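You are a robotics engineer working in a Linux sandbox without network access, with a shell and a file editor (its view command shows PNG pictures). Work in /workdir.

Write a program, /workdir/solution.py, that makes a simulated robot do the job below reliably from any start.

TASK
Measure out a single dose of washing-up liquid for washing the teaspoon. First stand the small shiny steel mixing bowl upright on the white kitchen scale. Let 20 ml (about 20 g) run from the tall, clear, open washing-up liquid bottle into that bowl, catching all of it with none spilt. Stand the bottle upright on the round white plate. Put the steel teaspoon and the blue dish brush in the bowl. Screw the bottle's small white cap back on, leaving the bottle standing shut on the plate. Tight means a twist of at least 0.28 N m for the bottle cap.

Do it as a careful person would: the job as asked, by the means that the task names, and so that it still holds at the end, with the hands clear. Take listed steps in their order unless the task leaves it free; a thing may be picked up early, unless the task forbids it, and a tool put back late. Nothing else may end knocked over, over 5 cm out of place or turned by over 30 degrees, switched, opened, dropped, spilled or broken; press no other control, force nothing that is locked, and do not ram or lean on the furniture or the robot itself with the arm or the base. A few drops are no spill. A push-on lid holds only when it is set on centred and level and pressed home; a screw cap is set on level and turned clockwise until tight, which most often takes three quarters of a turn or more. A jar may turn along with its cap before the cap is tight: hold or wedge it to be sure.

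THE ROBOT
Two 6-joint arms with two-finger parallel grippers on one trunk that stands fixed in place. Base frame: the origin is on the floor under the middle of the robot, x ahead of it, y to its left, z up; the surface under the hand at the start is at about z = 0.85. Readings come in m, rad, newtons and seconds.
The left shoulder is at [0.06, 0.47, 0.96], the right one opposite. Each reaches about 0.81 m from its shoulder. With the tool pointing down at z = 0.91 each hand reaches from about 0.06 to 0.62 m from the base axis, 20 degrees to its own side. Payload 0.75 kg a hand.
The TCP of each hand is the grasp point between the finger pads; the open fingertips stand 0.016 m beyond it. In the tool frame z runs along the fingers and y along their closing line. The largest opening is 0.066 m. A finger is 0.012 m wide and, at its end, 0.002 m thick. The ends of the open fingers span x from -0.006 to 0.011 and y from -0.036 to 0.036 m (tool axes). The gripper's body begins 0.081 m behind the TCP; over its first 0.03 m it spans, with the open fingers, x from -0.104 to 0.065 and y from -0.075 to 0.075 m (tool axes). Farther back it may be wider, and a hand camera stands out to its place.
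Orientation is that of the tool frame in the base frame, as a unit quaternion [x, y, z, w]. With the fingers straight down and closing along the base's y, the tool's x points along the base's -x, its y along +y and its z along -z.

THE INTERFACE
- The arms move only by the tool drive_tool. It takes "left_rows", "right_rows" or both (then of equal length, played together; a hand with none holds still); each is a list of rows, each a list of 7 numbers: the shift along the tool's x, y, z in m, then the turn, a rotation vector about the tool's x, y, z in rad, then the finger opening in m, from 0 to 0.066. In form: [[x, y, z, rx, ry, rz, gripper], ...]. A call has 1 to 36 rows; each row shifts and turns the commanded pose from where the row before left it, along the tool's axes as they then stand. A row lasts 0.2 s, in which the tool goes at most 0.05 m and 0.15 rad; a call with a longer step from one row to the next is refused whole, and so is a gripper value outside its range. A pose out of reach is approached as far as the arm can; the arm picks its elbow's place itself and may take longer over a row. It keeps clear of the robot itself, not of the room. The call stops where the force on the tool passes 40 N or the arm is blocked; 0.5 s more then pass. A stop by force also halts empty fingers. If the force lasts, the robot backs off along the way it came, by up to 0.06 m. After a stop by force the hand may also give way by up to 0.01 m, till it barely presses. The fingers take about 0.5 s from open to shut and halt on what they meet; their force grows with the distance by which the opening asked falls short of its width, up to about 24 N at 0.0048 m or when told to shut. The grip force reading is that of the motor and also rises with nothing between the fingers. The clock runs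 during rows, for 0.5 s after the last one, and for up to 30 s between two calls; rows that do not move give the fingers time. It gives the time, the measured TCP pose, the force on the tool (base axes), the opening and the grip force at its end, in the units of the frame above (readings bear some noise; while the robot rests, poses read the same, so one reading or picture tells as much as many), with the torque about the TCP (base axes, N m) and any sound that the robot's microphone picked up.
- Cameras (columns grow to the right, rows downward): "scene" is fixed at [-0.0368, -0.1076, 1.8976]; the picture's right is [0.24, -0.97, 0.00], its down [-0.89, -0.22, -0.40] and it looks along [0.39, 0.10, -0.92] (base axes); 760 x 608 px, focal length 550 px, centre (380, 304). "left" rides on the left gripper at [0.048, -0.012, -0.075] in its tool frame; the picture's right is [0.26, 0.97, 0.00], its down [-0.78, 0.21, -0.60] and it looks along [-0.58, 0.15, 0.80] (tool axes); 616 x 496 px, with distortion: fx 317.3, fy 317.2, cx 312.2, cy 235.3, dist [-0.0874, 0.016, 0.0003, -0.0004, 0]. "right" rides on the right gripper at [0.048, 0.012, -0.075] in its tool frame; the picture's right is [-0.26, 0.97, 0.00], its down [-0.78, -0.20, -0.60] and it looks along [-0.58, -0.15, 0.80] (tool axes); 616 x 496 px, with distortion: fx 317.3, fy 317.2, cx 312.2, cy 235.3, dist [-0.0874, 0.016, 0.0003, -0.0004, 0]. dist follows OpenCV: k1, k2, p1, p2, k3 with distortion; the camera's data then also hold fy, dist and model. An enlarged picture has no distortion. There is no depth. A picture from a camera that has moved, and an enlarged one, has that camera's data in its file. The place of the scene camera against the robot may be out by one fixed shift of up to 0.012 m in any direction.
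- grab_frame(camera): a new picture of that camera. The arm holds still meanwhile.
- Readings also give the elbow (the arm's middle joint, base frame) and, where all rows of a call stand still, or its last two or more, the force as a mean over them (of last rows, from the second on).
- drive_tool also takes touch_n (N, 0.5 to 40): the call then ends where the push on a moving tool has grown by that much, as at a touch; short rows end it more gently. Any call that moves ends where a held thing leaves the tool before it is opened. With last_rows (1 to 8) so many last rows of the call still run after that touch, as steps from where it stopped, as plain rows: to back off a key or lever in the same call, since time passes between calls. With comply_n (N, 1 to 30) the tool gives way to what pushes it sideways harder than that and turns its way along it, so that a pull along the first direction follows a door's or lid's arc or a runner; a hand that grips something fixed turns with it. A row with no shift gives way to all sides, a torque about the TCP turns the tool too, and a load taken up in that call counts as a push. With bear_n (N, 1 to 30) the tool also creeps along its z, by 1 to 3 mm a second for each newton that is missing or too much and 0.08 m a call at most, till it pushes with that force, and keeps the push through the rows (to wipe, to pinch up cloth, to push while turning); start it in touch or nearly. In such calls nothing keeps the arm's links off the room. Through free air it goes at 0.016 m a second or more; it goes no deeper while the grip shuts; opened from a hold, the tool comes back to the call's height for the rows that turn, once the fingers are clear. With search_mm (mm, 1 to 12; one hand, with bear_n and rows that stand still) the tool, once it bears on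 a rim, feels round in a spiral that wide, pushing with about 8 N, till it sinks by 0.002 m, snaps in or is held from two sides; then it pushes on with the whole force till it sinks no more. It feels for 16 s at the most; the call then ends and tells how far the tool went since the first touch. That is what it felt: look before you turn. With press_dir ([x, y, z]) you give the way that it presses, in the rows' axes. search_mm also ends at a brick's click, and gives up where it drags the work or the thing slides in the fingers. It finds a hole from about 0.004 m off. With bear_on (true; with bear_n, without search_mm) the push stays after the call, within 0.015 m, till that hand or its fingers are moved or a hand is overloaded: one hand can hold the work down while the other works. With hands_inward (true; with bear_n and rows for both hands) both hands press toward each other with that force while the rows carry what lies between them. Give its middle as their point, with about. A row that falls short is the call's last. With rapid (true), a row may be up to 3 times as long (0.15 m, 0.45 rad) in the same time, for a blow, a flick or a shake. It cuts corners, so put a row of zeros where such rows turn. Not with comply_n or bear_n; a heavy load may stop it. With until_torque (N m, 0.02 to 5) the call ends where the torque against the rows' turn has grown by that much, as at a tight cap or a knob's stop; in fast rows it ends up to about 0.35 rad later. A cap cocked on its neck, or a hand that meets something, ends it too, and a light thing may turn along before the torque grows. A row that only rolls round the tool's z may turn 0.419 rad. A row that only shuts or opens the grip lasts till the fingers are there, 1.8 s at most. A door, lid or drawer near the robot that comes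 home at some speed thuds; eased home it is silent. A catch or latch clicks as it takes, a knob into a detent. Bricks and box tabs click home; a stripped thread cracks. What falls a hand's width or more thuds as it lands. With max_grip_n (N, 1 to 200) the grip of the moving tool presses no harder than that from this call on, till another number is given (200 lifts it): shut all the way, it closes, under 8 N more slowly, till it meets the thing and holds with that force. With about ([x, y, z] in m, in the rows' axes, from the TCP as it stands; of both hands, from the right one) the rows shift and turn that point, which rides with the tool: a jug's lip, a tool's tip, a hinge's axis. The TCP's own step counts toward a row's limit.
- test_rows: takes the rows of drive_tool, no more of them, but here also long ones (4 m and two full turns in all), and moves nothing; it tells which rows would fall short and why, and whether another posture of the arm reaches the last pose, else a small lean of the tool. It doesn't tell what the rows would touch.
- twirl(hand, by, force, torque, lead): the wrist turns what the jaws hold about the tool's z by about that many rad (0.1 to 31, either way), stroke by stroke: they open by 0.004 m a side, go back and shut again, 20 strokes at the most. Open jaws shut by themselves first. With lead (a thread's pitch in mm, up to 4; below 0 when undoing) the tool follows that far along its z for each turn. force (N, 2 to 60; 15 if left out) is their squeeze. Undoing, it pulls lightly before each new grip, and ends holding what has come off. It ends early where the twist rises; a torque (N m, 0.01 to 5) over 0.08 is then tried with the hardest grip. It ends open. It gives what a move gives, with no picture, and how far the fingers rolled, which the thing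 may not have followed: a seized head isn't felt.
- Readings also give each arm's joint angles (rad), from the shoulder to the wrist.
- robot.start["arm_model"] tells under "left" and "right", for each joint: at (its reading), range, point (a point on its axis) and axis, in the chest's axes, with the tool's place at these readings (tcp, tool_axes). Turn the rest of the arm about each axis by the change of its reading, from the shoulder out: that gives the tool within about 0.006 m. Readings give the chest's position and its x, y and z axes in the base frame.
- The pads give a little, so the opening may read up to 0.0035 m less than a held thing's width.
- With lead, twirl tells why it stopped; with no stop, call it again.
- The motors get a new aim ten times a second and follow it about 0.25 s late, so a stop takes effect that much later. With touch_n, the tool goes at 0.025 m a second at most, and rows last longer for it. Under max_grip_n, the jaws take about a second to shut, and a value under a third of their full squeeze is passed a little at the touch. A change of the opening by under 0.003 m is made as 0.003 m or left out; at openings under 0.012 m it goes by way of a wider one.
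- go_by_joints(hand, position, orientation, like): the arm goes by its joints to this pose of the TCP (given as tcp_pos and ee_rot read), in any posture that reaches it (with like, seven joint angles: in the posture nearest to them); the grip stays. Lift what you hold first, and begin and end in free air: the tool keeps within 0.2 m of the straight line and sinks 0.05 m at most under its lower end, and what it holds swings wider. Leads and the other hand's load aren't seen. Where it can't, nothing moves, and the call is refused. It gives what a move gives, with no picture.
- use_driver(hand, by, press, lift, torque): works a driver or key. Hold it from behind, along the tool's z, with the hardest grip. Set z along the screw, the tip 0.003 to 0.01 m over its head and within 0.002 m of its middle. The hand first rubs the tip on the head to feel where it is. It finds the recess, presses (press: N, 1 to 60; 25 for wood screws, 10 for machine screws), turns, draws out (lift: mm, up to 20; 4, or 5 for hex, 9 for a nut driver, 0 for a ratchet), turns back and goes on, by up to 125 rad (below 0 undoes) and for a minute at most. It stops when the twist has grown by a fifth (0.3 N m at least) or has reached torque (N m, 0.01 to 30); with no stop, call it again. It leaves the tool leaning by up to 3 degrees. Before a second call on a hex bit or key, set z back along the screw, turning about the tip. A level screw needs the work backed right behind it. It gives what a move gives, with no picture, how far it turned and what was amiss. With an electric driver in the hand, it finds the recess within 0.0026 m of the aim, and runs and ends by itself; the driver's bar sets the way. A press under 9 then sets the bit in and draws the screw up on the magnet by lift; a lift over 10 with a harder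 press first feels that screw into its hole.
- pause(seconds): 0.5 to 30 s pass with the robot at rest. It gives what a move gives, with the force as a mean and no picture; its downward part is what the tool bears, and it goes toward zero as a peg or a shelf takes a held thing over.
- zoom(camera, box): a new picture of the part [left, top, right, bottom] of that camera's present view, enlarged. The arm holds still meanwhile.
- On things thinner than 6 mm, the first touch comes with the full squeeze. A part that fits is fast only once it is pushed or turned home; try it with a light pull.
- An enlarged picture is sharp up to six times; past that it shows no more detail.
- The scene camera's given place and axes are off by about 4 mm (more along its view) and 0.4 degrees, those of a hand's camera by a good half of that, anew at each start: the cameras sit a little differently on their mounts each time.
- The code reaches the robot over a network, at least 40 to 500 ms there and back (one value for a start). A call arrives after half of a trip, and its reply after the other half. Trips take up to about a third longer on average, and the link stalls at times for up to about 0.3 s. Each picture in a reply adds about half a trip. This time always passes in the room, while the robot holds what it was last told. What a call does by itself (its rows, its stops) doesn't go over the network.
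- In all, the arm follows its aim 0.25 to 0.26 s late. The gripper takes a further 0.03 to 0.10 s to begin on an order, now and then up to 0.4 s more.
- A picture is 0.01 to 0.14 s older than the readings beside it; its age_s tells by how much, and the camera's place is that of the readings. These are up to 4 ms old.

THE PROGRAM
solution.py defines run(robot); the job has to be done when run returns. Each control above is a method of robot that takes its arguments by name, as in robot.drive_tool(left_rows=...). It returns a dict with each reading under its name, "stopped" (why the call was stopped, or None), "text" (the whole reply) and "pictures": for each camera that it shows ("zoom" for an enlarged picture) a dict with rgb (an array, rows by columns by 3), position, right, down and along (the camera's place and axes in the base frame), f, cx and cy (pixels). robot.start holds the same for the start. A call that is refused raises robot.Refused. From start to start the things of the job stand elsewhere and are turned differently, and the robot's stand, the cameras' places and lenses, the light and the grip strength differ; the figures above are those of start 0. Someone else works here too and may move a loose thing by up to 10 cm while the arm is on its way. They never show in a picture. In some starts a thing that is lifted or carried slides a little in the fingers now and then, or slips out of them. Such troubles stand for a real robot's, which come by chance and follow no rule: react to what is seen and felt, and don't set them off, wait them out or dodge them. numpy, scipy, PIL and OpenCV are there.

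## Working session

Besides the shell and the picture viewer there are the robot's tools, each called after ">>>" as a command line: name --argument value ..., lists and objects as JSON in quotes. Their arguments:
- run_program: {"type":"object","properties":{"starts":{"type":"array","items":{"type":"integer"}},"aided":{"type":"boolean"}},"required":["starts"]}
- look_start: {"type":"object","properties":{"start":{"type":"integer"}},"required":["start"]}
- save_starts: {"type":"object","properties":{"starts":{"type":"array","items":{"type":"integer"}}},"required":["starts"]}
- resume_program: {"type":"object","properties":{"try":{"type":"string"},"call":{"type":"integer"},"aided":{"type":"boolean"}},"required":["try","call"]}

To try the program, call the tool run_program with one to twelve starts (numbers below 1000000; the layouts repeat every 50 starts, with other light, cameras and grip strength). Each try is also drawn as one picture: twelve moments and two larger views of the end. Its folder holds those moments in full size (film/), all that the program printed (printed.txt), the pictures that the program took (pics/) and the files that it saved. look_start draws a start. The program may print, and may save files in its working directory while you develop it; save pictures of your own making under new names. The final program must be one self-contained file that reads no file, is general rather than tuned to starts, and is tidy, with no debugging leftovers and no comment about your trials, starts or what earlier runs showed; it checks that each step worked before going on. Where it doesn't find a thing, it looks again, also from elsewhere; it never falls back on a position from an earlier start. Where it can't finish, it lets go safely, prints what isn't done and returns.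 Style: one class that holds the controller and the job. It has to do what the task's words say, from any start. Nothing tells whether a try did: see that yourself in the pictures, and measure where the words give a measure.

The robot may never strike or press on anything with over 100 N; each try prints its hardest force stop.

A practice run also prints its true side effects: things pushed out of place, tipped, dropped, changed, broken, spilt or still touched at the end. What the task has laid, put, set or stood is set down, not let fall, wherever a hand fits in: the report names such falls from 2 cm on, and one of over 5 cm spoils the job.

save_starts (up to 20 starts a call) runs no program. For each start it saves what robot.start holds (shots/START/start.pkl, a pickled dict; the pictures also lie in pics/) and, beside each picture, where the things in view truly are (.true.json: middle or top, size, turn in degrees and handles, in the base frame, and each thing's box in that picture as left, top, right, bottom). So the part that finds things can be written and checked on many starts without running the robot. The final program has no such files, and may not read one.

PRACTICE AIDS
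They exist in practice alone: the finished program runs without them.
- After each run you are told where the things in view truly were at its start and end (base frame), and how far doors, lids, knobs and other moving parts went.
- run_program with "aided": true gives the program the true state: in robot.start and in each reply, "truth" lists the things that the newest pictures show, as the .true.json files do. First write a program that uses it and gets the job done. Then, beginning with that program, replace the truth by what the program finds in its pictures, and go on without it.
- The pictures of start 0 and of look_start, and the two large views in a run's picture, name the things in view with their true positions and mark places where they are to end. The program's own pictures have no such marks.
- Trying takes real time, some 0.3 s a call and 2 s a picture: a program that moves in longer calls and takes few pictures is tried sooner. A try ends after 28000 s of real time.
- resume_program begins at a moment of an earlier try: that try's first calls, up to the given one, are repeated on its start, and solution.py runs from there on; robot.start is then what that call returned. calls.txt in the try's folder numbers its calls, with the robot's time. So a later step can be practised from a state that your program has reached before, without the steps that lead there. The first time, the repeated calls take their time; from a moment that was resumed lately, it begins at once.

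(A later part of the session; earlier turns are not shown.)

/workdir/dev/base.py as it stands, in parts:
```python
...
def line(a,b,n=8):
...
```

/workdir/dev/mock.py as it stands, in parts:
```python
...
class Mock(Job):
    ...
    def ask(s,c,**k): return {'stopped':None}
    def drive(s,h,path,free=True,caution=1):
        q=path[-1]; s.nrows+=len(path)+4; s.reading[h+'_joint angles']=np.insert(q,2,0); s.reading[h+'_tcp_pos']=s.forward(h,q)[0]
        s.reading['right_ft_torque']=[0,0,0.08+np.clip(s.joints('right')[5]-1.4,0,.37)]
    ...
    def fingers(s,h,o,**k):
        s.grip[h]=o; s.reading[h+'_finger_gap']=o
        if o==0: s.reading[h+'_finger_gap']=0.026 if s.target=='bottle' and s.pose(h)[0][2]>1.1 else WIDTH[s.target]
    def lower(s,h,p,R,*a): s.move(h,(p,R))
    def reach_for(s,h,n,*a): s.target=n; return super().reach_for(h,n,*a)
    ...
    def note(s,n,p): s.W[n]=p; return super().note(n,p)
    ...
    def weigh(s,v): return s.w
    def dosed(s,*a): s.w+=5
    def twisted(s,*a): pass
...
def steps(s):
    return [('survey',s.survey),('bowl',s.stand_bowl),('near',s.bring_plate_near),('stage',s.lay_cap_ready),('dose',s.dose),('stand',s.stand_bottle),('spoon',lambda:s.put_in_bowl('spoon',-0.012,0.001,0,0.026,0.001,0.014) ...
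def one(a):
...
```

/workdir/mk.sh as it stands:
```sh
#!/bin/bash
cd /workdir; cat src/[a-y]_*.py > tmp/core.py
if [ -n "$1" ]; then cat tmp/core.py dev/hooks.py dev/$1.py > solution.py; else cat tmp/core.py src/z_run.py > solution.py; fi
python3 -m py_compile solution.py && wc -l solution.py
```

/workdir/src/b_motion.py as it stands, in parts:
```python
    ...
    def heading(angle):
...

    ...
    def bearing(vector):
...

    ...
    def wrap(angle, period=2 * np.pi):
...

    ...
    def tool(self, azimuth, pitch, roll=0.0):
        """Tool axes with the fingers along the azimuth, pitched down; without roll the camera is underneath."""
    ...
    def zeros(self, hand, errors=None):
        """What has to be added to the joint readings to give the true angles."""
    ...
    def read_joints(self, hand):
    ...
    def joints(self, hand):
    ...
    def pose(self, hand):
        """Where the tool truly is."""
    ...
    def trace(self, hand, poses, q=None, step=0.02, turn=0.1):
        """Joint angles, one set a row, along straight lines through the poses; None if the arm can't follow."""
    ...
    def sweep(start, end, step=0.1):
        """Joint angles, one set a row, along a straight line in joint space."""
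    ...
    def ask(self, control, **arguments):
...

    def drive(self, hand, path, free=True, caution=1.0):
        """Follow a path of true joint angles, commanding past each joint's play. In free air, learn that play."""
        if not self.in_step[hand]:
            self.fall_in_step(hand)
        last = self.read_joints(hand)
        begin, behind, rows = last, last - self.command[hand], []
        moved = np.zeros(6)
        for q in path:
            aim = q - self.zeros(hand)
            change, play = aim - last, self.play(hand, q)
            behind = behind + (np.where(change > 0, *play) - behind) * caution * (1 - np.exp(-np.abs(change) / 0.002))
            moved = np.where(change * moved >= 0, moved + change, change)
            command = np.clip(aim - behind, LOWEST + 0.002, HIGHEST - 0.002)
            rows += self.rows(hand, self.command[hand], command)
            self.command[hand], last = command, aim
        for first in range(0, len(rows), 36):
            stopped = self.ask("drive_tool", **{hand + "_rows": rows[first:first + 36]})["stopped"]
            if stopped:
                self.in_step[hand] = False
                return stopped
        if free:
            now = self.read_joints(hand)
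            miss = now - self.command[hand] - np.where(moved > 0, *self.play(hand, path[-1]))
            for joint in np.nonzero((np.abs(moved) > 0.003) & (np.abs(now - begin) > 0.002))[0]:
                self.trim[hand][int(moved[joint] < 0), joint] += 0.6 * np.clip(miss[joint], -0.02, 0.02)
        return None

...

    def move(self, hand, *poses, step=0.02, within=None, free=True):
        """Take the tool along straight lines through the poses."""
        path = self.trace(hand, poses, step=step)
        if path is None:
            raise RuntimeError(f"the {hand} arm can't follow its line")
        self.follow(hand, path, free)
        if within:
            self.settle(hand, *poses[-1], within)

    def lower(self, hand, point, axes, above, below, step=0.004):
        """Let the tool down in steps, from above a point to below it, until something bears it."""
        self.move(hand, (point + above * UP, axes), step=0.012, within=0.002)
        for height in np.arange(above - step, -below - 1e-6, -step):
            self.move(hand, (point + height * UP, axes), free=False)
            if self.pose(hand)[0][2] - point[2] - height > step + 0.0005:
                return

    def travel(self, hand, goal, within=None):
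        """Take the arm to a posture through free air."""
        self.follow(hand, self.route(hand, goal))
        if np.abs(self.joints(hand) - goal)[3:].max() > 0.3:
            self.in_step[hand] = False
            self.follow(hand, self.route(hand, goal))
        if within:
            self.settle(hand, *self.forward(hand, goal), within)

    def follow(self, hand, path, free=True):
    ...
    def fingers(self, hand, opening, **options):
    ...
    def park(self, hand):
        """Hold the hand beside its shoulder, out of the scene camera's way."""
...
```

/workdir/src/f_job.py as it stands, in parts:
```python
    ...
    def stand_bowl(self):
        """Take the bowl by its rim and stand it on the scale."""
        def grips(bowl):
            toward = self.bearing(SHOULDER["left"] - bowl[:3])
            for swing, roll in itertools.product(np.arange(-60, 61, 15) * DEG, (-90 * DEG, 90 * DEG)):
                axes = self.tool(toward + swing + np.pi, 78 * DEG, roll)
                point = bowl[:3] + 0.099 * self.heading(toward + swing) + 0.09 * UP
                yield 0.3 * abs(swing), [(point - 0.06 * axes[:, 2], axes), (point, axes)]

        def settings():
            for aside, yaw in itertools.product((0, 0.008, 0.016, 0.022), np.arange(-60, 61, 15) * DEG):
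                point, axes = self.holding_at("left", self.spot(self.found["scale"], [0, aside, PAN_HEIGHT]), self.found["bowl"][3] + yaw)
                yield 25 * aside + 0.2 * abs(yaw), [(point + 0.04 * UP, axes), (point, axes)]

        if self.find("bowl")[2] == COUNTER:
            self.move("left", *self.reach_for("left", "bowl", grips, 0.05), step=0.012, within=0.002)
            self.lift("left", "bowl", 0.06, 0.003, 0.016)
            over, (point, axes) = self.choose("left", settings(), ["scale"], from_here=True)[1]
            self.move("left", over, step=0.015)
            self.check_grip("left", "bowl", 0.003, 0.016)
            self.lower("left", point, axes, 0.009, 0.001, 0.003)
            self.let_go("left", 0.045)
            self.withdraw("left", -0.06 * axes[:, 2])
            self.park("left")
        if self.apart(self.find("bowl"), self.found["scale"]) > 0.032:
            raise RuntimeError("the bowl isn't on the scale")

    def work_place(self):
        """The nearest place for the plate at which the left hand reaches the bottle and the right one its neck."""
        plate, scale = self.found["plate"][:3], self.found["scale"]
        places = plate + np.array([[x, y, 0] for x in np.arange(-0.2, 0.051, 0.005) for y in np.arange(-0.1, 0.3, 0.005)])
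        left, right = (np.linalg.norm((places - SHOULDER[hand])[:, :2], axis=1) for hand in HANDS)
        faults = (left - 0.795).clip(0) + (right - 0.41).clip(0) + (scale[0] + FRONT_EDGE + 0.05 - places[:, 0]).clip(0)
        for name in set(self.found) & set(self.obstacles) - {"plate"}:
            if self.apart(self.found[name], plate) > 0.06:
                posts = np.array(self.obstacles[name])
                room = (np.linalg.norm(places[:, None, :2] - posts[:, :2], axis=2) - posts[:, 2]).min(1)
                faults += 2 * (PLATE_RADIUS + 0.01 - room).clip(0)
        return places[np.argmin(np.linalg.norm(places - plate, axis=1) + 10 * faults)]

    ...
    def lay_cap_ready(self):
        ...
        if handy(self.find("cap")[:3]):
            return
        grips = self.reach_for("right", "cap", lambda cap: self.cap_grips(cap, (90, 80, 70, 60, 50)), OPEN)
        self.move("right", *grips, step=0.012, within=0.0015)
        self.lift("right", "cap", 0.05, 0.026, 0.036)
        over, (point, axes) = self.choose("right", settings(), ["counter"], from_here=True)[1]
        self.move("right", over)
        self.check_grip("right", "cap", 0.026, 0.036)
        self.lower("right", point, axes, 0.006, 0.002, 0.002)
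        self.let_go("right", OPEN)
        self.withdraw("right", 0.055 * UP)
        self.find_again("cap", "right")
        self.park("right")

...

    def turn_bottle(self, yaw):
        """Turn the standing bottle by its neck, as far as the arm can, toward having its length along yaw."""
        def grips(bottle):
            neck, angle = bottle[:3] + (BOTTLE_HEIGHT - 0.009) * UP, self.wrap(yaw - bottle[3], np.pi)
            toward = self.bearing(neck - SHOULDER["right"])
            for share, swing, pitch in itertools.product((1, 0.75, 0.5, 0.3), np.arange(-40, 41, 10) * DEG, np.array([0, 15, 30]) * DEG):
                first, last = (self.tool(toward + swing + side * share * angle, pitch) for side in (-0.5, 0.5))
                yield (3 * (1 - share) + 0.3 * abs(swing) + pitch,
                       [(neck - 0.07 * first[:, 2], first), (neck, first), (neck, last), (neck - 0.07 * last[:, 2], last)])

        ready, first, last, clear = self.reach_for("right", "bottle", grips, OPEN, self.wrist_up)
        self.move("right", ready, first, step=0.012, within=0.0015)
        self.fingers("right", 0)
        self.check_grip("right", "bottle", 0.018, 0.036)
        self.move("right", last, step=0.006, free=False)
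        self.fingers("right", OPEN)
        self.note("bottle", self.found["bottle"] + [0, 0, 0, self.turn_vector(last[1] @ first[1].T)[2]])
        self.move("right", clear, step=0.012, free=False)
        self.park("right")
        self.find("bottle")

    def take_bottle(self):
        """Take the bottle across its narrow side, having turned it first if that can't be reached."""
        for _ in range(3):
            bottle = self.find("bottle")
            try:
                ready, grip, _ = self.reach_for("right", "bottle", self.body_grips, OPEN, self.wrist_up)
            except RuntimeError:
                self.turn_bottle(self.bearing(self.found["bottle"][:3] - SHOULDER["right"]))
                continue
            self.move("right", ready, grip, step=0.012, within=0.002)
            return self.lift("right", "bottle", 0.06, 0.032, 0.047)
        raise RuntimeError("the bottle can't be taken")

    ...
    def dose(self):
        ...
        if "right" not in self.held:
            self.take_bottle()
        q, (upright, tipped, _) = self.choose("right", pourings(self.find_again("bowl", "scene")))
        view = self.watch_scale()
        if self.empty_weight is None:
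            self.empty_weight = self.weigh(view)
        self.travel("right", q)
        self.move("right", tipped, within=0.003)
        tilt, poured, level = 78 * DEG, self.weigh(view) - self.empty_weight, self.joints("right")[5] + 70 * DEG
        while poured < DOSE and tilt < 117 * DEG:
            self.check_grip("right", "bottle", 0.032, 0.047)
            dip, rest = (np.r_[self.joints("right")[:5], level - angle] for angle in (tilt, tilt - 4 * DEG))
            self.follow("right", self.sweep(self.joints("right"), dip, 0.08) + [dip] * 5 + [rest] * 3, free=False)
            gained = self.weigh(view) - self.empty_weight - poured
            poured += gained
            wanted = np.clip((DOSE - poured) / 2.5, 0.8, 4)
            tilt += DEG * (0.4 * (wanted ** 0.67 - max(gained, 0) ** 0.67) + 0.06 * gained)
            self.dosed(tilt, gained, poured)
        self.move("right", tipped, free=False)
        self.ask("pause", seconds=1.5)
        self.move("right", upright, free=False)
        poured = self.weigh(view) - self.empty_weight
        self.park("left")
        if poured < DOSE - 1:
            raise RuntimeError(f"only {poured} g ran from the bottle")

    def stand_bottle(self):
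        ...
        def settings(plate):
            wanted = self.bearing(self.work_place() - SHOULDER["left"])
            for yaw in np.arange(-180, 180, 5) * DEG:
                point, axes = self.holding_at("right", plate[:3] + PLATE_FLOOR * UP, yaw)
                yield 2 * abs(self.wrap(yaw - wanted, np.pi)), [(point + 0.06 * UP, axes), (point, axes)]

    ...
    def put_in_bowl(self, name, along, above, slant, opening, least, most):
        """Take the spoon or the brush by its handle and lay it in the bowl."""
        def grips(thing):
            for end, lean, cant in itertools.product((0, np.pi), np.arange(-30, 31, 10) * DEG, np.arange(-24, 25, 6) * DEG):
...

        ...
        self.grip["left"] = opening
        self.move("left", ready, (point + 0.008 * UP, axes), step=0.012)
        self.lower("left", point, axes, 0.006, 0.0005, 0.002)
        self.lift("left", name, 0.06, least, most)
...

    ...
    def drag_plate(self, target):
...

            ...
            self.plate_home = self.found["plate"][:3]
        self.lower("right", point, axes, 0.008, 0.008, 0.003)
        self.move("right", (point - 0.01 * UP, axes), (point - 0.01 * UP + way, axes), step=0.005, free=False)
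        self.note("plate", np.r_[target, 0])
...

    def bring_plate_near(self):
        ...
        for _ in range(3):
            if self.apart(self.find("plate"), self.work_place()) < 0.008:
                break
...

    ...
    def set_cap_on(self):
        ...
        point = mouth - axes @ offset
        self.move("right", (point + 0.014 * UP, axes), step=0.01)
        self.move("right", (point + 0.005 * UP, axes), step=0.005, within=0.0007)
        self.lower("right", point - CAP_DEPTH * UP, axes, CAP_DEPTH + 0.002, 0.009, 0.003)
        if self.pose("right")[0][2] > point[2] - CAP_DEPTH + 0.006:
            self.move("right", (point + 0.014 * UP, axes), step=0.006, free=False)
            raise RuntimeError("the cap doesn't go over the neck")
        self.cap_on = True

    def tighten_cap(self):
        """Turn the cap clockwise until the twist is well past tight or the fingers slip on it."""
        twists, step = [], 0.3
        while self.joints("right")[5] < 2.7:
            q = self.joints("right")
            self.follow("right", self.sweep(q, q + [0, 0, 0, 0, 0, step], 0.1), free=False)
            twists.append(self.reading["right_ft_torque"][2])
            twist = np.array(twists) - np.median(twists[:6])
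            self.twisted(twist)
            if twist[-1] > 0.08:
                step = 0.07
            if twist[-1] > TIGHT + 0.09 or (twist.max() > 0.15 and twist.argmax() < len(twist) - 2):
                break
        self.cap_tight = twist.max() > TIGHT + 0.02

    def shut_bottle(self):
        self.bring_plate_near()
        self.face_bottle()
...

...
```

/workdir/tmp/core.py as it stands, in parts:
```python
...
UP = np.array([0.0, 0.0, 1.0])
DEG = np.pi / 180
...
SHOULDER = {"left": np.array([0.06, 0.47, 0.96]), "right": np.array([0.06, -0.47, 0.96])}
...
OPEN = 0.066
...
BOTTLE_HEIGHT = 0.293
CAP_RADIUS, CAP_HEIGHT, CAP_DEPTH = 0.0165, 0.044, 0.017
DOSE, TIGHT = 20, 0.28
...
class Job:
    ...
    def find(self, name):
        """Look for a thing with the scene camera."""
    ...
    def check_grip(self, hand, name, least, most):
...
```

```bash
cd /workdir; python3 - <<'E'
p='src/b_motion.py'; s=open(p).read()
s=s.replace('''    def drive(self, hand, path, free=True, caution=1.0):''','''    def drive(self, hand, path, free=True, caution=1.0, after=None):''')
s=s.replace('''        last = self.read_joints(hand)
        begin, behind''','''        last = self.read_joints(hand) if after is None else after - self.zeros(hand)
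        begin, behind''')
a=s.index('    def lower(self'); b=s.index('    def travel(self')
s=s[:a]+'''    def lower(self, hand, point, axes, above, below):
        """Let the tool down in steps, from above a point to below it, until something bears it."""
        self.move(hand, (point + above * UP, axes), step=0.012, within=0.003)
        path, heights = [self.joints(hand)] + self.line(hand, [(point - below * UP, axes)], 0.003), []
        for last, q in zip(path, path[1:]):
            stopped = self.drive(hand, [q], free=False, after=last)
            heights.append(self.pose(hand)[0][2])
            if stopped or (len(heights) > 2 and heights[-3] - heights[-1] < 0.0018):
                return

    def roll(self, hand, angle, pace, **options):
        """Turn the tool about its fingers from wherever it is commanded to be. Tells what stopped it."""
        count = int(abs(angle) / pace) + 1
        self.in_step[hand] = False
        return self.ask("drive_tool", **{hand + "_rows": [[0, 0, 0, 0, 0, angle / count, self.grip[hand]]] * count}, **options)["stopped"]

'''+s[b:]
s=s.replace('''    def move(self, hand, *poses, step=0.02, within=None, free=True):
        """Take the tool along straight lines through the poses."""
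        path = self.trace(hand, poses, step=step)
        if path is None:
            raise RuntimeError(f"the {hand} arm can't follow its line")
        self.follow(hand, path, free)
''','''    def line(self, hand, poses, step):
        path = self.trace(hand, poses, step=step)
        if path is None:
            raise RuntimeError(f"the {hand} arm can't follow its line")
        return path

    def move(self, hand, *poses, step=0.02, within=None, free=True):
        """Take the tool along straight lines through the poses."""
        self.follow(hand, self.line(hand, poses, step), free)
''')
open(p,'w').write(s)

p='src/f_job.py'; s=open(p).read()
s=s.replace('''self.lower("left", point, axes, 0.009, 0.001, 0.003)''','''self.lower("left", point, axes, 0.012, 0.001)''')
s=s.replace('''self.lower("right", point, axes, 0.006, 0.002, 0.002)''','''self.lower("right", point, axes, 0.01, 0.003)''')
s=s.replace('''        self.move("left", ready, (point + 0.008 * UP, axes), step=0.012)
        self.lower("left", point, axes, 0.006, 0.0005, 0.002)''','''        self.move("left", ready, (point + 0.014 * UP, axes), step=0.012)
        self.lower("left", point, axes, 0.012, 0.012 if above == 0 else 0.001)''')
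# turning
a=s.index('    def turn_bottle('); b=s.index('    def take_bottle(')
s=s[:a]+'''    def turn_bottle(self, yaw):
        """Turn the standing bottle toward having its length along yaw. Its neck is oval and falls in line with the fingers."""
        def grips(bottle):
            neck, angle = bottle[:3] + (BOTTLE_HEIGHT - 0.009) * UP, self.wrap(yaw - bottle[3], np.pi)
            for end, askew, short, pitch in itertools.product((0, np.pi), *np.radians([(0, 20, 40, 55), (0, 10, 25, 45), (0, 10, 20, 30)])):
                first, last = (self.tool(bottle[3] + end + np.sign(angle) * turn, pitch) for turn in (askew, abs(angle) - short))
                if askew <= abs(angle) - short > 0.2:
                    yield (0.6 * askew + 3 * short + pitch,
                           [(neck - 0.07 * first[:, 2], first), (neck, first), (neck, last), (neck - 0.07 * last[:, 2], last)])

        ready, first, last, clear = self.reach_for("right", "bottle", grips, OPEN, self.wrist_up)
        self.move("right", ready, first, step=0.012, within=0.003)
        self.fingers("right", 0)
        self.check_grip("right", "bottle", 0.007, 0.032)
        self.move("right", last, step=0.006, free=False)
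        self.fingers("right", OPEN)
        self.note("bottle", np.r_[self.found["bottle"][:3], self.bearing(last[1][:, 2])])
        self.move("right", clear, step=0.012, free=False)
        self.park("right")
        self.find("bottle")

'''+s[b:]
# dose
a=s.index('        tilt, poured, level = 78'); b=s.index('        self.move("right", tipped, free=False)')
s=s[:a]+'''        tilt, poured, level = 80 * DEG, self.weigh(view) - self.empty_weight, self.joints("right")[5] + 70 * DEG
        while poured < DOSE and tilt < 117 * DEG:
            self.check_grip("right", "bottle", 0.032, 0.047)
            dip, rest = (np.r_[self.joints("right")[:5], level - angle] for angle in (tilt, tilt - 7 * DEG))
            self.follow("right", self.sweep(self.joints("right"), dip, 0.09) + [dip] * 2 + [rest] * 4, free=False)
            gained = self.weigh(view) - self.empty_weight - poured
            poured += gained
            wanted = np.clip((DOSE - poured) / 2.2, 1, 3.5)
            tilt += DEG * (0.65 * (wanted ** 0.67 - max(gained, 0) ** 0.67) + 0.04 * gained)
            self.dosed(tilt, gained, poured)
'''+s[b:]
# plate
s=s.replace("(left - 0.795).clip(0) + (right - 0.41).clip(0)","(left - 0.785).clip(0) + (right - 0.4).clip(0)")
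s=s.replace('''        self.lower("right", point, axes, 0.008, 0.008, 0.003)
        self.move("right", (point - 0.01 * UP, axes), (point - 0.01 * UP + way, axes), step=0.005, free=False)''','''        self.lower("right", point, axes, 0.012, 0.01)
        way += 0.012 * self.heading(self.bearing(way))
        self.move("right", (point - 0.008 * UP, axes), (point - 0.008 * UP + way, axes), step=0.005, free=False)''')
s=s.replace('''self.work_place()) < 0.008:''','''self.work_place()) < 0.016:''')
s=s.replace('''            wanted = self.bearing(self.work_place() - SHOULDER["left"])''','''            wanted = self.bearing(plate[:3] - SHOULDER["left"])''')
# cap
a=s.index('        self.move("right", (point + 0.014 * UP, axes), step=0.01)'); b=s.index('    def shut_bottle(')
s=s[:a]+'''        self.move("right", (point + 0.014 * UP, axes), step=0.01)
        self.move("right", (point + 0.005 * UP, axes), step=0.005, within=0.001)
        self.lower("right", point - CAP_DEPTH * UP, axes, CAP_DEPTH + 0.005, 0.012)
        if self.pose("right")[0][2] > point[2] - CAP_DEPTH + 0.006:
            self.roll("right", 0, 1, bear_n=8, search_mm=6)
        if self.pose("right")[0][2] > point[2] - CAP_DEPTH + 0.006:
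            self.move("right", (point + 0.014 * UP, axes), step=0.006, free=False)
            raise RuntimeError("the cap doesn't go over the neck")
        self.cap_on = True

    def tighten_cap(self):
        """Turn the cap clockwise until the twist is well past tight or the fingers slip on it."""
        twists, step = [], 0.2
        while self.joints("right")[5] < 2.7:
            self.roll("right", step, 0.1)
            twists.append(self.reading["right_ft_torque"][2])
            twist = np.array(twists) - np.median(twists[:9])
            self.twisted(twist)
            if twist[-1] > 0.08:
                step = 0.07
            if twist[-1] > TIGHT + 0.29 or (twist.max() > 0.15 and twist.argmax() < len(twist) - 4):
                break
        self.cap_tight = twist.max() > TIGHT + 0.02

'''+s[b:]
open(p,'w').write(s)
for p in('dev/hooks.py','dev/mock.py'):
    s=open(p).read(); s=s.replace("-0.012,0.001,0,0.026","-0.012,0,0,0.03"); 
    if 'mock' in p:
        s=s.replace("def drive(s,h,path,free=True,caution=1):","def roll(s,h,a,*b,**k): s.drive(h,[s.joints(h)+[0,0,0,0,0,a]])\n    def drive(s,h,path,free=True,caution=1):").replace("0.026 if s.target","0.012 if s.target")
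    open(p,'w').write(s)
E
time ./py dev/mock.py 2>&1 | cut -c1-260 | sed 's/spoon+[0-9]*mm//; s/brush+[0-9]*mm//' | grep -E "FAIL|\(|TURN"
```

```text
 0   3s rows 1337 TURN  z30 r16  z77 r20
 5   8s rows 1459 DRAG3  z36 r14  z77 r20 SLIDE3 (route reach_for 3s 44 rows)
 6   3s rows 1438 DRAG2 TURN  z36 r14  z78 r20
10   8s rows 1564 DRAG9  z74 r17  z89 r10 SLIDE3 SLIDE10 (route reach_for 3s 44 rows)
11   4s rows 1456 DRAG9 spoon(c1.0 r19 0s)  z61 r11  z82 r17 SLIDE9
14   5s rows 1551 DRAG8 TURN  z35 r18  z77 r20 SLIDE8
17   7s rows 1484 DRAG6  z54 r10  z80 r19 SLIDE6 (route reach_for 3s 40 rows)
18   5s rows 1541 DRAG21 cap(c1.0 r17 0s) spoon(c1.0 r12 0s)  z34 r5  z77 r22 SLIDE21
19   5s rows 1587 DRAG8 TURN  z60 r19  z81 r21 SLIDE8
20   3s rows 1358 TURN  z30 r16  z77 r21
21   5s rows 1564 DRAG3 TURN  z60 r19  z81 r17 SLIDE3
24   5s rows 1558 DRAG4 TURN  z54 r10  z80 r19 SLIDE4
25   5s rows 1584 DRAG18 spoon(c1.0 r17 0s)  z53 r14  z82 r17 SLIDE2 SLIDE19
26   5s rows 1566 DRAG9 TURN  z41 r8  z79 r18 SLIDE9
28   4s rows 1316 TURN bottle(c1.1 r12 0s)  z32 r17  z77 r20
29   7s rows 1470 DRAG4  z38 r14  z77 r20 SLIDE4 (route reach_for 4s 44 rows)
36   7s rows 1469 DRAG7  z53 r18  z78 r20 SLIDE7 (route reach_for 3s 44 rows)
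38   6s rows 1454 DRAG7 cap(c1.0 r17 0s)  z54 r10  z80 r19 SLIDE7
real	1m35.481s
user	3m6.960s
sys	0m1.199s
```

```bash
cd /workdir; ./mk.sh x7
```

```text
1349 solution.py
```

>>> run_program --starts '[50,58,63,1,10,18,19,25,28,9]' --aided true

```text
start 50: the program ran to its end; ended at 589 s after 380 calls; force stops 0; side effects: none; picture: runs/018_start50/film.png
truly, at the start (base frame, m): steel mixing bowl middle [0.46, 0.33, 0.9], turned -90.0 degrees; kitchen scale pan top [0.518, 0.12, 0.868], turned -90.0 degrees; washing-up liquid bottle middle [0.504, -0.043, 0.997], turned 121.0 degrees; side plate middle [0.339, -0.263, 0.86], turned -160.0 degrees; teaspoon middle [0.298, 0.05, 0.857], turned -102.0 degrees; dish brush middle [0.276, 0.31, 0.87], turned 80.0 degrees; wire brush middle [0.545, 0.469, 0.87], turned -86.0 degrees; faceted glass middle [0.57, -0.56, 0.895], turned -90.0 degrees; faceted glass middle [0.58, -0.68, 0.895], turned -90.0 degrees
truly, at the end (base frame, m): steel mixing bowl middle [0.513, 0.123, 0.918], turned -90.0 degrees; washing-up liquid bottle middle [0.318, -0.254, 1.003], turned 108.0 degrees; side plate middle [0.339, -0.263, 0.86], turned -160.0 degrees; teaspoon middle [0.514, 0.122, 0.901], turned -25.0 degrees; dish brush middle [0.539, 0.078, 0.952], turned 112.0 degrees; bottle cap middle [0.318, -0.254, 1.155], turned 119.0 degrees
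truly, parts that move: kitchen scale tare button slides from 0 (shut) to 2 (open) mm: -0 at the start, -0 to -0 on the way, -0 at the end; left hot plate heat dial turns from 210 (shut) to 0 (open) degrees: 210 at the start, 210 to 210 on the way, 210 at the end; right hot plate heat dial turns from 210 (shut) to 0 (open) degrees: 210 at the start, 210 to 210 on the way, 210 at the end; timer dial turns from 0 (shut) to 355 (open) degrees: 0 at the start, 0 to 0 on the way, 0 at the end; kettle switch turns from 0 (shut) to 14 (open) degrees: 0 at the start, 0 to 0 on the way, 0 at the end
done

start 58: the program ran to its end; ended at 523 s after 332 calls; force stops 0; side effects: dish soap is still touched; dish soap/cap is still touched; picture: runs/018_start58/film.png
truly, at the start (base frame, m): steel mixing bowl middle [0.46, 0.33, 0.9], turned -90.0 degrees; kitchen scale pan top [0.518, 0.12, 0.868], turned -90.0 degrees; washing-up liquid bottle middle [0.548, -0.071, 0.997], turned -13.0 degrees; side plate middle [0.316, -0.186, 0.86], turned -178.0 degrees; teaspoon middle [0.297, 0.054, 0.857], turned -161.0 degrees; dish brush middle [0.275, 0.407, 0.87], turned -95.0 degrees; wire brush middle [0.545, 0.469, 0.87], turned -86.0 degrees; faceted glass middle [0.57, -0.56, 0.895], turned -90.0 degrees; faceted glass middle [0.58, -0.68, 0.895], turned -90.0 degrees
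truly, at the end (base frame, m): steel mixing bowl middle [0.511, 0.111, 0.918], turned -85.0 degrees; kitchen scale pan top [0.518, 0.12, 0.868], turned -90.0 degrees; washing-up liquid bottle middle [0.299, -0.186, 1.004], turned 106.0 degrees; side plate middle [0.316, -0.186, 0.86], turned -178.0 degrees; teaspoon middle [0.511, 0.108, 0.9], turned -124.0 degrees; dish brush middle [0.549, 0.144, 0.954], turned -156.0 degrees; bottle cap middle [0.307, -0.182, 1.186], turned 87.0 degrees; kitchen scale tare button middle [0.414, 0.065, 0.869], slid to -0.0 (shut 0.0, open 0.002); darkened flat skewer middle [0.622, -0.239, 0.851], turned -90.0 degrees; darkened flat skewer middle [0.643, -0.233, 0.851], turned -90.0 degrees; kitchen scale middle [0.5, 0.12, 0.859], turned -90.0 degrees; darkened flat skewer middle [0.664, -0.227, 0.851], turned -90.0 degrees; left hot plate heat dial middle [0.683, -0.105, 0.893], turned to 210.0 degrees (shut 210.0, open 0.0); right hot plate heat dial middle [0.683, -0.335, 0.893], turned to 210.0 degrees (shut 210.0, open 0.0)
truly, parts that move: kitchen scale tare button slides from 0 (shut) to 2 (open) mm: -0 at the start, -0 to -0 on the way, -0 at the end; left hot plate heat dial turns from 210 (shut) to 0 (open) degrees: 210 at the start, 210 to 210 on the way, 210 at the end; right hot plate heat dial turns from 210 (shut) to 0 (open) degrees: 210 at the start, 210 to 210 on the way, 210 at the end; kettle switch turns from 0 (shut) to 14 (open) degrees: 0 at the start, 0 to 0 on the way, 0 at the end; kettle lid turns from 0 (shut) to 82 (open) degrees: -0 at the start, -0 to -0 on the way, -0 at the end; timer dial turns from 0 (shut) to 355 (open) degrees: 0 at the start, 0 to 0 on the way, 0 at the end
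failed in shut RuntimeError("the cap doesn't go over the neck")

start 63: the program ran to its end; ended at 118 s after 85 calls; force stops 1, the hardest at 40 N; side effects: small bowl is still touched; picture: runs/018_start63/film.png
truly, at the start (base frame, m): steel mixing bowl middle [0.56, 0.28, 0.9], turned -90.0 degrees; kitchen scale pan top [0.618, 0.07, 0.868], turned -90.0 degrees; washing-up liquid bottle middle [0.49, -0.09, 0.997], turned -82.0 degrees; side plate middle [0.498, -0.395, 0.86], turned 108.0 degrees; teaspoon middle [0.39, -0.018, 0.857], turned -136.0 degrees; dish brush middle [0.392, 0.187, 0.87], turned 88.0 degrees
truly, at the end (base frame, m): steel mixing bowl middle [0.617, 0.065, 0.923], turned -106.0 degrees; kitchen scale pan top [0.618, 0.07, 0.868], turned -90.0 degrees; washing-up liquid bottle middle [0.49, -0.09, 0.997], turned -82.0 degrees; side plate middle [0.498, -0.395, 0.86], turned 108.0 degrees; teaspoon middle [0.39, -0.018, 0.857], turned -136.0 degrees; dish brush middle [0.392, 0.187, 0.87], turned 88.0 degrees; kitchen scale middle [0.6, 0.07, 0.859], turned -90.0 degrees; kitchen scale tare button middle [0.514, 0.015, 0.869], slid to -0.0 (shut 0.0, open 0.002); wire brush middle [0.645, 0.419, 0.87], turned -84.0 degrees; bottle cap middle [0.62, -0.23, 0.872], turned -90.0 degrees; left hot plate heat dial middle [0.783, -0.155, 0.893], turned to 210.0 degrees (shut 210.0, open 0.0)
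truly, parts that move: kitchen scale tare button slides from 0 (shut) to 2 (open) mm: -0 at the start, -0 to -0 on the way, -0 at the end; left hot plate heat dial turns from 210 (shut) to 0 (open) degrees: 210 at the start, 210 to 210 on the way, 210 at the end; right hot plate heat dial turns from 210 (shut) to 0 (open) degrees: 210 at the start, 210 to 210 on the way, 210 at the end
failed in bowl RuntimeError('the left arm was stopped: stopped in row 3 (left hand): the force on the tool passed its limit at 40 N (th

start 1: the program ran to its end; ended at 90 s after 70 calls; force stops 1, the hardest at 40 N; side effects: small bowl is still touched; small bowl does not stay where it was left; picture: runs/018_start1/film.png
truly, at the start (base frame, m): steel mixing bowl middle [0.56, 0.28, 0.9], turned -90.0 degrees; kitchen scale pan top [0.618, 0.07, 0.868], turned -90.0 degrees; washing-up liquid bottle middle [0.663, -0.125, 0.997], turned -166.0 degrees; side plate middle [0.504, -0.39, 0.86], turned -83.0 degrees; teaspoon middle [0.386, -0.039, 0.857], turned 48.0 degrees; dish brush middle [0.367, 0.188, 0.87], turned -88.0 degrees
truly, at the end (base frame, m): steel mixing bowl middle [0.619, 0.066, 0.941], turned -106.0 degrees; kitchen scale pan top [0.618, 0.07, 0.868], turned -90.0 degrees; washing-up liquid bottle middle [0.663, -0.125, 0.997], turned -166.0 degrees; side plate middle [0.504, -0.39, 0.86], turned -83.0 degrees; teaspoon middle [0.386, -0.039, 0.857], turned 48.0 degrees; dish brush middle [0.367, 0.188, 0.87], turned -88.0 degrees; kitchen scale middle [0.6, 0.07, 0.859], turned -90.0 degrees; kitchen scale tare button middle [0.514, 0.015, 0.869], slid to -0.0 (shut 0.0, open 0.002); wire brush middle [0.645,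 0.418, 0.87], turned -82.0 degrees; bottle cap middle [0.62, -0.23, 0.872], turned -90.0 degrees; left hot plate heat dial middle [0.783, -0.155, 0.893], turned to 210.0 degrees (shut 210.0, open 0.0)
truly, parts that move: kitchen scale tare button slides from 0 (shut) to 2 (open) mm: -0 at the start, -0 to -0 on the way, -0 at the end; left hot plate heat dial turns from 210 (shut) to 0 (open) degrees: 210 at the start, 210 to 210 on the way, 210 at the end; right hot plate heat dial turns from 210 (shut) to 0 (open) degrees: 210 at the start, 210 to 210 on the way, 210 at the end; kettle lid turns from 0 (shut) to 82 (open) degrees: -0 at the start, -0 to -0 on the way, -0 at the end; kettle switch turns from 0 (shut) to 14 (open) degrees: 0 at the start, 0 to 0 on the way, 0 at the end
failed in bowl RuntimeError('the left arm was stopped: stopped in row 3 (left hand): the force on the tool passed its limit at 40 N (th

start 10: the program ran to its end; ended at 676 s after 430 calls; force stops 0; side effects: teaspoon was let fall 4 cm into its place; picture: runs/018_start10/film.png
truly, at the start (base frame, m): steel mixing bowl middle [0.51, 0.23, 0.9], turned -90.0 degrees; kitchen scale pan top [0.568, 0.02, 0.868], turned -90.0 degrees; washing-up liquid bottle middle [0.377, -0.151, 0.997], turned -13.0 degrees; side plate middle [0.414, -0.341, 0.86], turned 6.0 degrees; teaspoon middle [0.347, -0.008, 0.857], turned -174.0 degrees; dish brush middle [0.358, 0.213, 0.87], turned -93.0 degrees; wire brush middle [0.595, 0.369, 0.87], turned -86.0 degrees; bottle cap middle [0.57, -0.28, 0.872], turned -90.0 degrees
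truly, at the end (base frame, m): steel mixing bowl middle [0.559, 0.017, 0.918], turned -93.0 degrees; kitchen scale pan top [0.568, 0.02, 0.868], turned -90.0 degrees; washing-up liquid bottle middle [0.407, -0.347, 1.003], turned 105.0 degrees; side plate middle [0.411, -0.343, 0.86], turned -10.0 degrees; teaspoon middle [0.578, 0.018, 0.898], turned -172.0 degrees; dish brush middle [0.576, -0.034, 0.953], turned 123.0 degrees; bottle cap middle [0.407, -0.347, 1.152], turned 176.0 degrees
truly, parts that move: kitchen scale tare button slides from 0 (shut) to 2 (open) mm: -0 at the start, -0 to -0 on the way, -0 at the end; spray bottle trigger turns from 0 (shut) to 20 (open) degrees: -0 at the start, -0 to -0 on the way, -0 at the end; right hot plate heat dial turns from 210 (shut) to 0 (open) degrees: 210 at the start, 210 to 210 on the way, 210 at the end; left hot plate heat dial turns from 210 (shut) to 0 (open) degrees: 210 at the start, 210 to 210 on the way, 210 at the end; timer dial turns from 0 (shut) to 355 (open) degrees: 0 at the start, 0 to 0 on the way, 0 at the end
done

start 18: the program ran to its end; ended at 516 s after 364 calls; force stops 0; side effects: dish soap/cap tipped; plate was pushed out of place; dish soap is still touched; dish soap/cap is still touched; picture: runs/018_start18/film.png
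truly, at the start (base frame, m): steel mixing bowl middle [0.51, 0.23, 0.9], turned -90.0 degrees; kitchen scale pan top [0.568, 0.02, 0.868], turned -90.0 degrees; washing-up liquid bottle middle [0.557, -0.192, 0.997], turned 83.0 degrees; side plate middle [0.422, -0.459, 0.86], turned 72.0 degrees; teaspoon middle [0.347, -0.107, 0.857], turned 134.0 degrees; dish brush middle [0.35, 0.18, 0.87], turned -90.0 degrees; wire brush middle [0.595, 0.369, 0.87], turned -86.0 degrees; bottle cap middle [0.57, -0.28, 0.872], turned -90.0 degrees
truly, at the end (base frame, m): steel mixing bowl middle [0.556, 0.024, 0.918], turned -88.0 degrees; kitchen scale pan top [0.568, 0.02, 0.868], turned -90.0 degrees; washing-up liquid bottle middle [0.335, -0.26, 1.004], turned -68.0 degrees; side plate middle [0.35, -0.26, 0.86], turned 73.0 degrees; teaspoon middle [0.567, 0.008, 0.899], turned 108.0 degrees; dish brush middle [0.607, 0.015, 0.952], turned 174.0 degrees; bottle cap middle [0.347, -0.257, 1.177], turned 102.0 degrees; kitchen scale tare button middle [0.464, -0.035, 0.869], slid to -0.0 (shut 0.0, open 0.002); kitchen scale middle [0.55, 0.02, 0.859], turned -90.0 degrees; darkened flat skewer middle [0.672, -0.339, 0.851], turned -90.0 degrees; darkened flat skewer middle [0.693, -0.333, 0.851], turned -90.0 degrees; darkened flat skewer middle [0.714, -0.327, 0.851], turned -90.0 degrees; left hot plate heat dial middle [0.733, -0.205, 0.893], turned to 210.0 degrees (shut 210.0, open 0.0)
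truly, parts that move: kitchen scale tare button slides from 0 (shut) to 2 (open) mm: -0 at the start, -0 to -0 on the way, -0 at the end; right hot plate heat dial turns from 210 (shut) to 0 (open) degrees: 210 at the start, 210 to 210 on the way, 210 at the end; left hot plate heat dial turns from 210 (shut) to 0 (open) degrees: 210 at the start, 210 to 210 on the way, 210 at the end; timer dial turns from 0 (shut) to 355 (open) degrees: 0 at the start, 0 to 0 on the way, 0 at the end
failed in shut RuntimeError("the cap doesn't go over the neck")

start 19: the program ran to its end; ended at 132 s after 77 calls; force stops 0; side effects: small bowl is still touched; picture: runs/018_start19/film.png
truly, at the start (base frame, m): steel mixing bowl middle [0.51, 0.28, 0.9], turned -90.0 degrees; kitchen scale pan top [0.568, 0.07, 0.868], turned -90.0 degrees; washing-up liquid bottle middle [0.394, -0.074, 0.997], turned 146.0 degrees; side plate middle [0.389, -0.33, 0.86], turned 112.0 degrees; teaspoon middle [0.344, 0.037, 0.857], turned -3.0 degrees; dish brush middle [0.364, 0.288, 0.87], turned 92.0 degrees; wire brush middle [0.595, 0.419, 0.87], turned -86.0 degrees; faceted glass middle [0.62, -0.61, 0.895], turned -90.0 degrees
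truly, at the end (base frame, m): steel mixing bowl middle [0.559, 0.075, 0.944], turned -92.0 degrees; kitchen scale pan top [0.568, 0.07, 0.868], turned -90.0 degrees; washing-up liquid bottle middle [0.394, -0.074, 0.997], turned 146.0 degrees; side plate middle [0.389, -0.33, 0.86], turned 112.0 degrees; teaspoon middle [0.344, 0.037, 0.857], turned -3.0 degrees; dish brush middle [0.364, 0.288, 0.87], turned 92.0 degrees; kitchen scale middle [0.55, 0.07, 0.859], turned -90.0 degrees; kitchen scale tare button middle [0.464, 0.015, 0.869], slid to -0.0 (shut 0.0, open 0.002); wire brush middle [0.595, 0.419, 0.87], turned -86.0 degrees; bottle cap middle [0.57, -0.23, 0.872], turned -90.0 degrees; left hot plate heat dial middle [0.733, -0.155, 0.893], turned to 210.0 degrees (shut 210.0, open 0.0)
truly, parts that move: kitchen scale tare button slides from 0 (shut) to 2 (open) mm: -0 at the start, -0 to -0 on the way, -0 at the end; right hot plate heat dial turns from 210 (shut) to 0 (open) degrees: 210 at the start, 210 to 210 on the way, 210 at the end; left hot plate heat dial turns from 210 (shut) to 0 (open) degrees: 210 at the start, 210 to 210 on the way, 210 at the end
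failed in bowl RuntimeError("the bowl isn't held")

start 25: the program ran to its end; ended at 472 s after 281 calls; force stops 1, the hardest at 40 N; side effects: plate was pushed out of place; teaspoon is still touched; picture: runs/018_start25/film.png
truly, at the start (base frame, m): steel mixing bowl middle [0.51, 0.23, 0.9], turned -90.0 degrees; kitchen scale pan top [0.568, 0.02, 0.868], turned -90.0 degrees; washing-up liquid bottle middle [0.603, -0.148, 0.997], turned 44.0 degrees; side plate middle [0.433, -0.43, 0.86], turned -99.0 degrees; teaspoon middle [0.347, -0.132, 0.857], turned -35.0 degrees; dish brush middle [0.332, 0.147, 0.87], turned -91.0 degrees; wire brush middle [0.595, 0.369, 0.87], turned -86.0 degrees; bottle cap middle [0.57, -0.28, 0.872], turned -90.0 degrees
truly, at the end (base frame, m): steel mixing bowl middle [0.57, 0.02, 0.918], turned -89.0 degrees; kitchen scale pan top [0.568, 0.02, 0.868], turned -90.0 degrees; washing-up liquid bottle middle [0.342, -0.278, 1.003], turned 110.0 degrees; side plate middle [0.348, -0.28, 0.86], turned -111.0 degrees; teaspoon middle [0.554, 0.021, 0.924], turned 69.0 degrees; dish brush middle [0.332, 0.147, 0.87], turned -91.0 degrees; kitchen scale middle [0.55, 0.02, 0.859], turned -90.0 degrees; kitchen scale tare button middle [0.464, -0.035, 0.869], slid to -0.0 (shut 0.0, open 0.002); left hot plate heat dial middle [0.733, -0.205, 0.893], turned to 210.0 degrees (shut 210.0, open 0.0); wire brush middle [0.595, 0.369, 0.87], turned -83.0 degrees; bottle cap middle [0.582, -0.354, 0.872], turned -98.0 degrees; darkened flat skewer middle [0.672, -0.339, 0.851], turned -90.0 degrees; darkened flat skewer middle [0.693, -0.333, 0.851], turned -90.0 degrees; darkened flat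 skewer middle [0.714, -0.327, 0.851], turned -90.0 degrees; measuring jug middle [0.93, 0.16, 0.922], turned -70.0 degrees; kitchen timer middle [0.95, -0.01, 0.867], turned -82.0 degrees
truly, parts that move: kitchen scale tare button slides from 0 (shut) to 2 (open) mm: -0 at the start, -0 to -0 on the way, -0 at the end; right hot plate heat dial turns from 210 (shut) to 0 (open) degrees: 210 at the start, 210 to 210 on the way, 210 at the end; left hot plate heat dial turns from 210 (shut) to 0 (open) degrees: 210 at the start, 210 to 210 on the way, 210 at the end; timer dial turns from 0 (shut) to 355 (open) degrees: 0 at the start, 0 to 0 on the way, 0 at the end
failed in spoon RuntimeError('the left arm was stopped: stopped in row 11 (left hand): the force on the tool passed its limit at 40 N (t

start 28: the program ran to its end; ended at 359 s after 289 calls; force stops 0; side effects: teaspoon was let fall 5 cm into its place; picture: runs/018_start28/film.png
truly, at the start (base frame, m): steel mixing bowl middle [0.51, 0.38, 0.9], turned -90.0 degrees; kitchen scale pan top [0.568, 0.17, 0.868], turned -90.0 degrees; washing-up liquid bottle middle [0.559, 0.023, 0.997], turned 129.0 degrees; side plate middle [0.389, -0.246, 0.86], turned -153.0 degrees; teaspoon middle [0.358, 0.054, 0.857], turned -68.0 degrees; dish brush middle [0.334, 0.266, 0.87], turned 107.0 degrees; wire brush middle [0.595, 0.519, 0.87], turned -86.0 degrees; faceted glass middle [0.62, -0.51, 0.895], turned -90.0 degrees
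truly, at the end (base frame, m): steel mixing bowl middle [0.578, 0.187, 0.918], turned -86.0 degrees; kitchen scale pan top [0.568, 0.17, 0.868], turned -90.0 degrees; washing-up liquid bottle middle [0.396, -0.243, 1.003], turned -60.0 degrees; side plate middle [0.389, -0.246, 0.86], turned -153.0 degrees; teaspoon middle [0.38, 0.085, 0.862], turned -82.0 degrees; dish brush middle [0.334, 0.266, 0.87], turned 107.0 degrees; kitchen scale tare button middle [0.464, 0.115, 0.869], slid to -0.0 (shut 0.0, open 0.002); kitchen scale middle [0.55, 0.17, 0.859], turned -90.0 degrees; left hot plate heat dial middle [0.733, -0.055, 0.893], turned to 210.0 degrees (shut 210.0, open 0.0); darkened flat skewer middle [0.672, -0.189, 0.851], turned -90.0 degrees; darkened flat skewer middle [0.693, -0.183, 0.851], turned -90.0 degrees; darkened flat skewer middle [0.714, -0.177, 0.851], turned -90.0 degrees; bottle cap middle [0.562, -0.342, 0.872], turned -112.0 degrees
truly, parts that move: kitchen scale tare button slides from 0 (shut) to 2 (open) mm: -0 at the start, -0 to -0 on the way, -0 at the end; left hot plate heat dial turns from 210 (shut) to 0 (open) degrees: 210 at the start, 210 to 210 on the way, 210 at the end; right hot plate heat dial turns from 210 (shut) to 0 (open) degrees: 210 at the start, 210 to 210 on the way, 210 at the end; kettle lid turns from 0 (shut) to 82 (open) degrees: -0 at the start, -0 to -0 on the way, -0 at the end; kettle switch turns from 0 (shut) to 14 (open) degrees: 0 at the start, 0 to 0 on the way, 0 at the end; timer dial turns from 0 (shut) to 355 (open) degrees: 0 at the start, 0 to 0 on the way, 0 at the end
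failed in spoon RuntimeError('the left arm was stopped: stopped in row 4 (left hand): the held thing left the tool; the commanded pose i

start 9: the program ran to its end; ended at 660 s after 382 calls; force stops 0; side effects: none; picture: runs/018_start9/film.png
truly, at the start (base frame, m): steel mixing bowl middle [0.51, 0.38, 0.9], turned -90.0 degrees; kitchen scale pan top [0.568, 0.17, 0.868], turned -90.0 degrees; washing-up liquid bottle middle [0.448, -0.045, 0.997], turned 119.0 degrees; side plate middle [0.383, -0.247, 0.86], turned -99.0 degrees; teaspoon middle [0.314, 0.069, 0.857], turned -95.0 degrees; dish brush middle [0.336, 0.294, 0.87], turned 74.0 degrees; wire brush middle [0.595, 0.519, 0.87], turned -86.0 degrees; faceted glass middle [0.62, -0.51, 0.895], turned -90.0 degrees
truly, at the end (base frame, m): steel mixing bowl middle [0.571, 0.181, 0.918], turned -84.0 degrees; kitchen scale pan top [0.568, 0.17, 0.868], turned -90.0 degrees; washing-up liquid bottle middle [0.375, -0.255, 1.003], turned -60.0 degrees; side plate middle [0.383, -0.247, 0.86], turned -99.0 degrees; teaspoon middle [0.58, 0.178, 0.901], turned -64.0 degrees; dish brush middle [0.599, 0.136, 0.959], turned 117.0 degrees; bottle cap middle [0.375, -0.255, 1.154], turned 112.0 degrees
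truly, parts that move: kitchen scale tare button slides from 0 (shut) to 2 (open) mm: -0 at the start, -0 to -0 on the way, -0 at the end; left hot plate heat dial turns from 210 (shut) to 0 (open) degrees: 210 at the start, 210 to 210 on the way, 210 at the end; right hot plate heat dial turns from 210 (shut) to 0 (open) degrees: 210 at the start, 210 to 210 on the way, 210 at the end; kettle switch turns from 0 (shut) to 14 (open) degrees: 0 at the start, 0 to 0 on the way, 0 at the end; timer dial turns from 0 (shut) to 355 (open) degrees: 0 at the start, 0 to 0 on the way, 0 at the end
done
```

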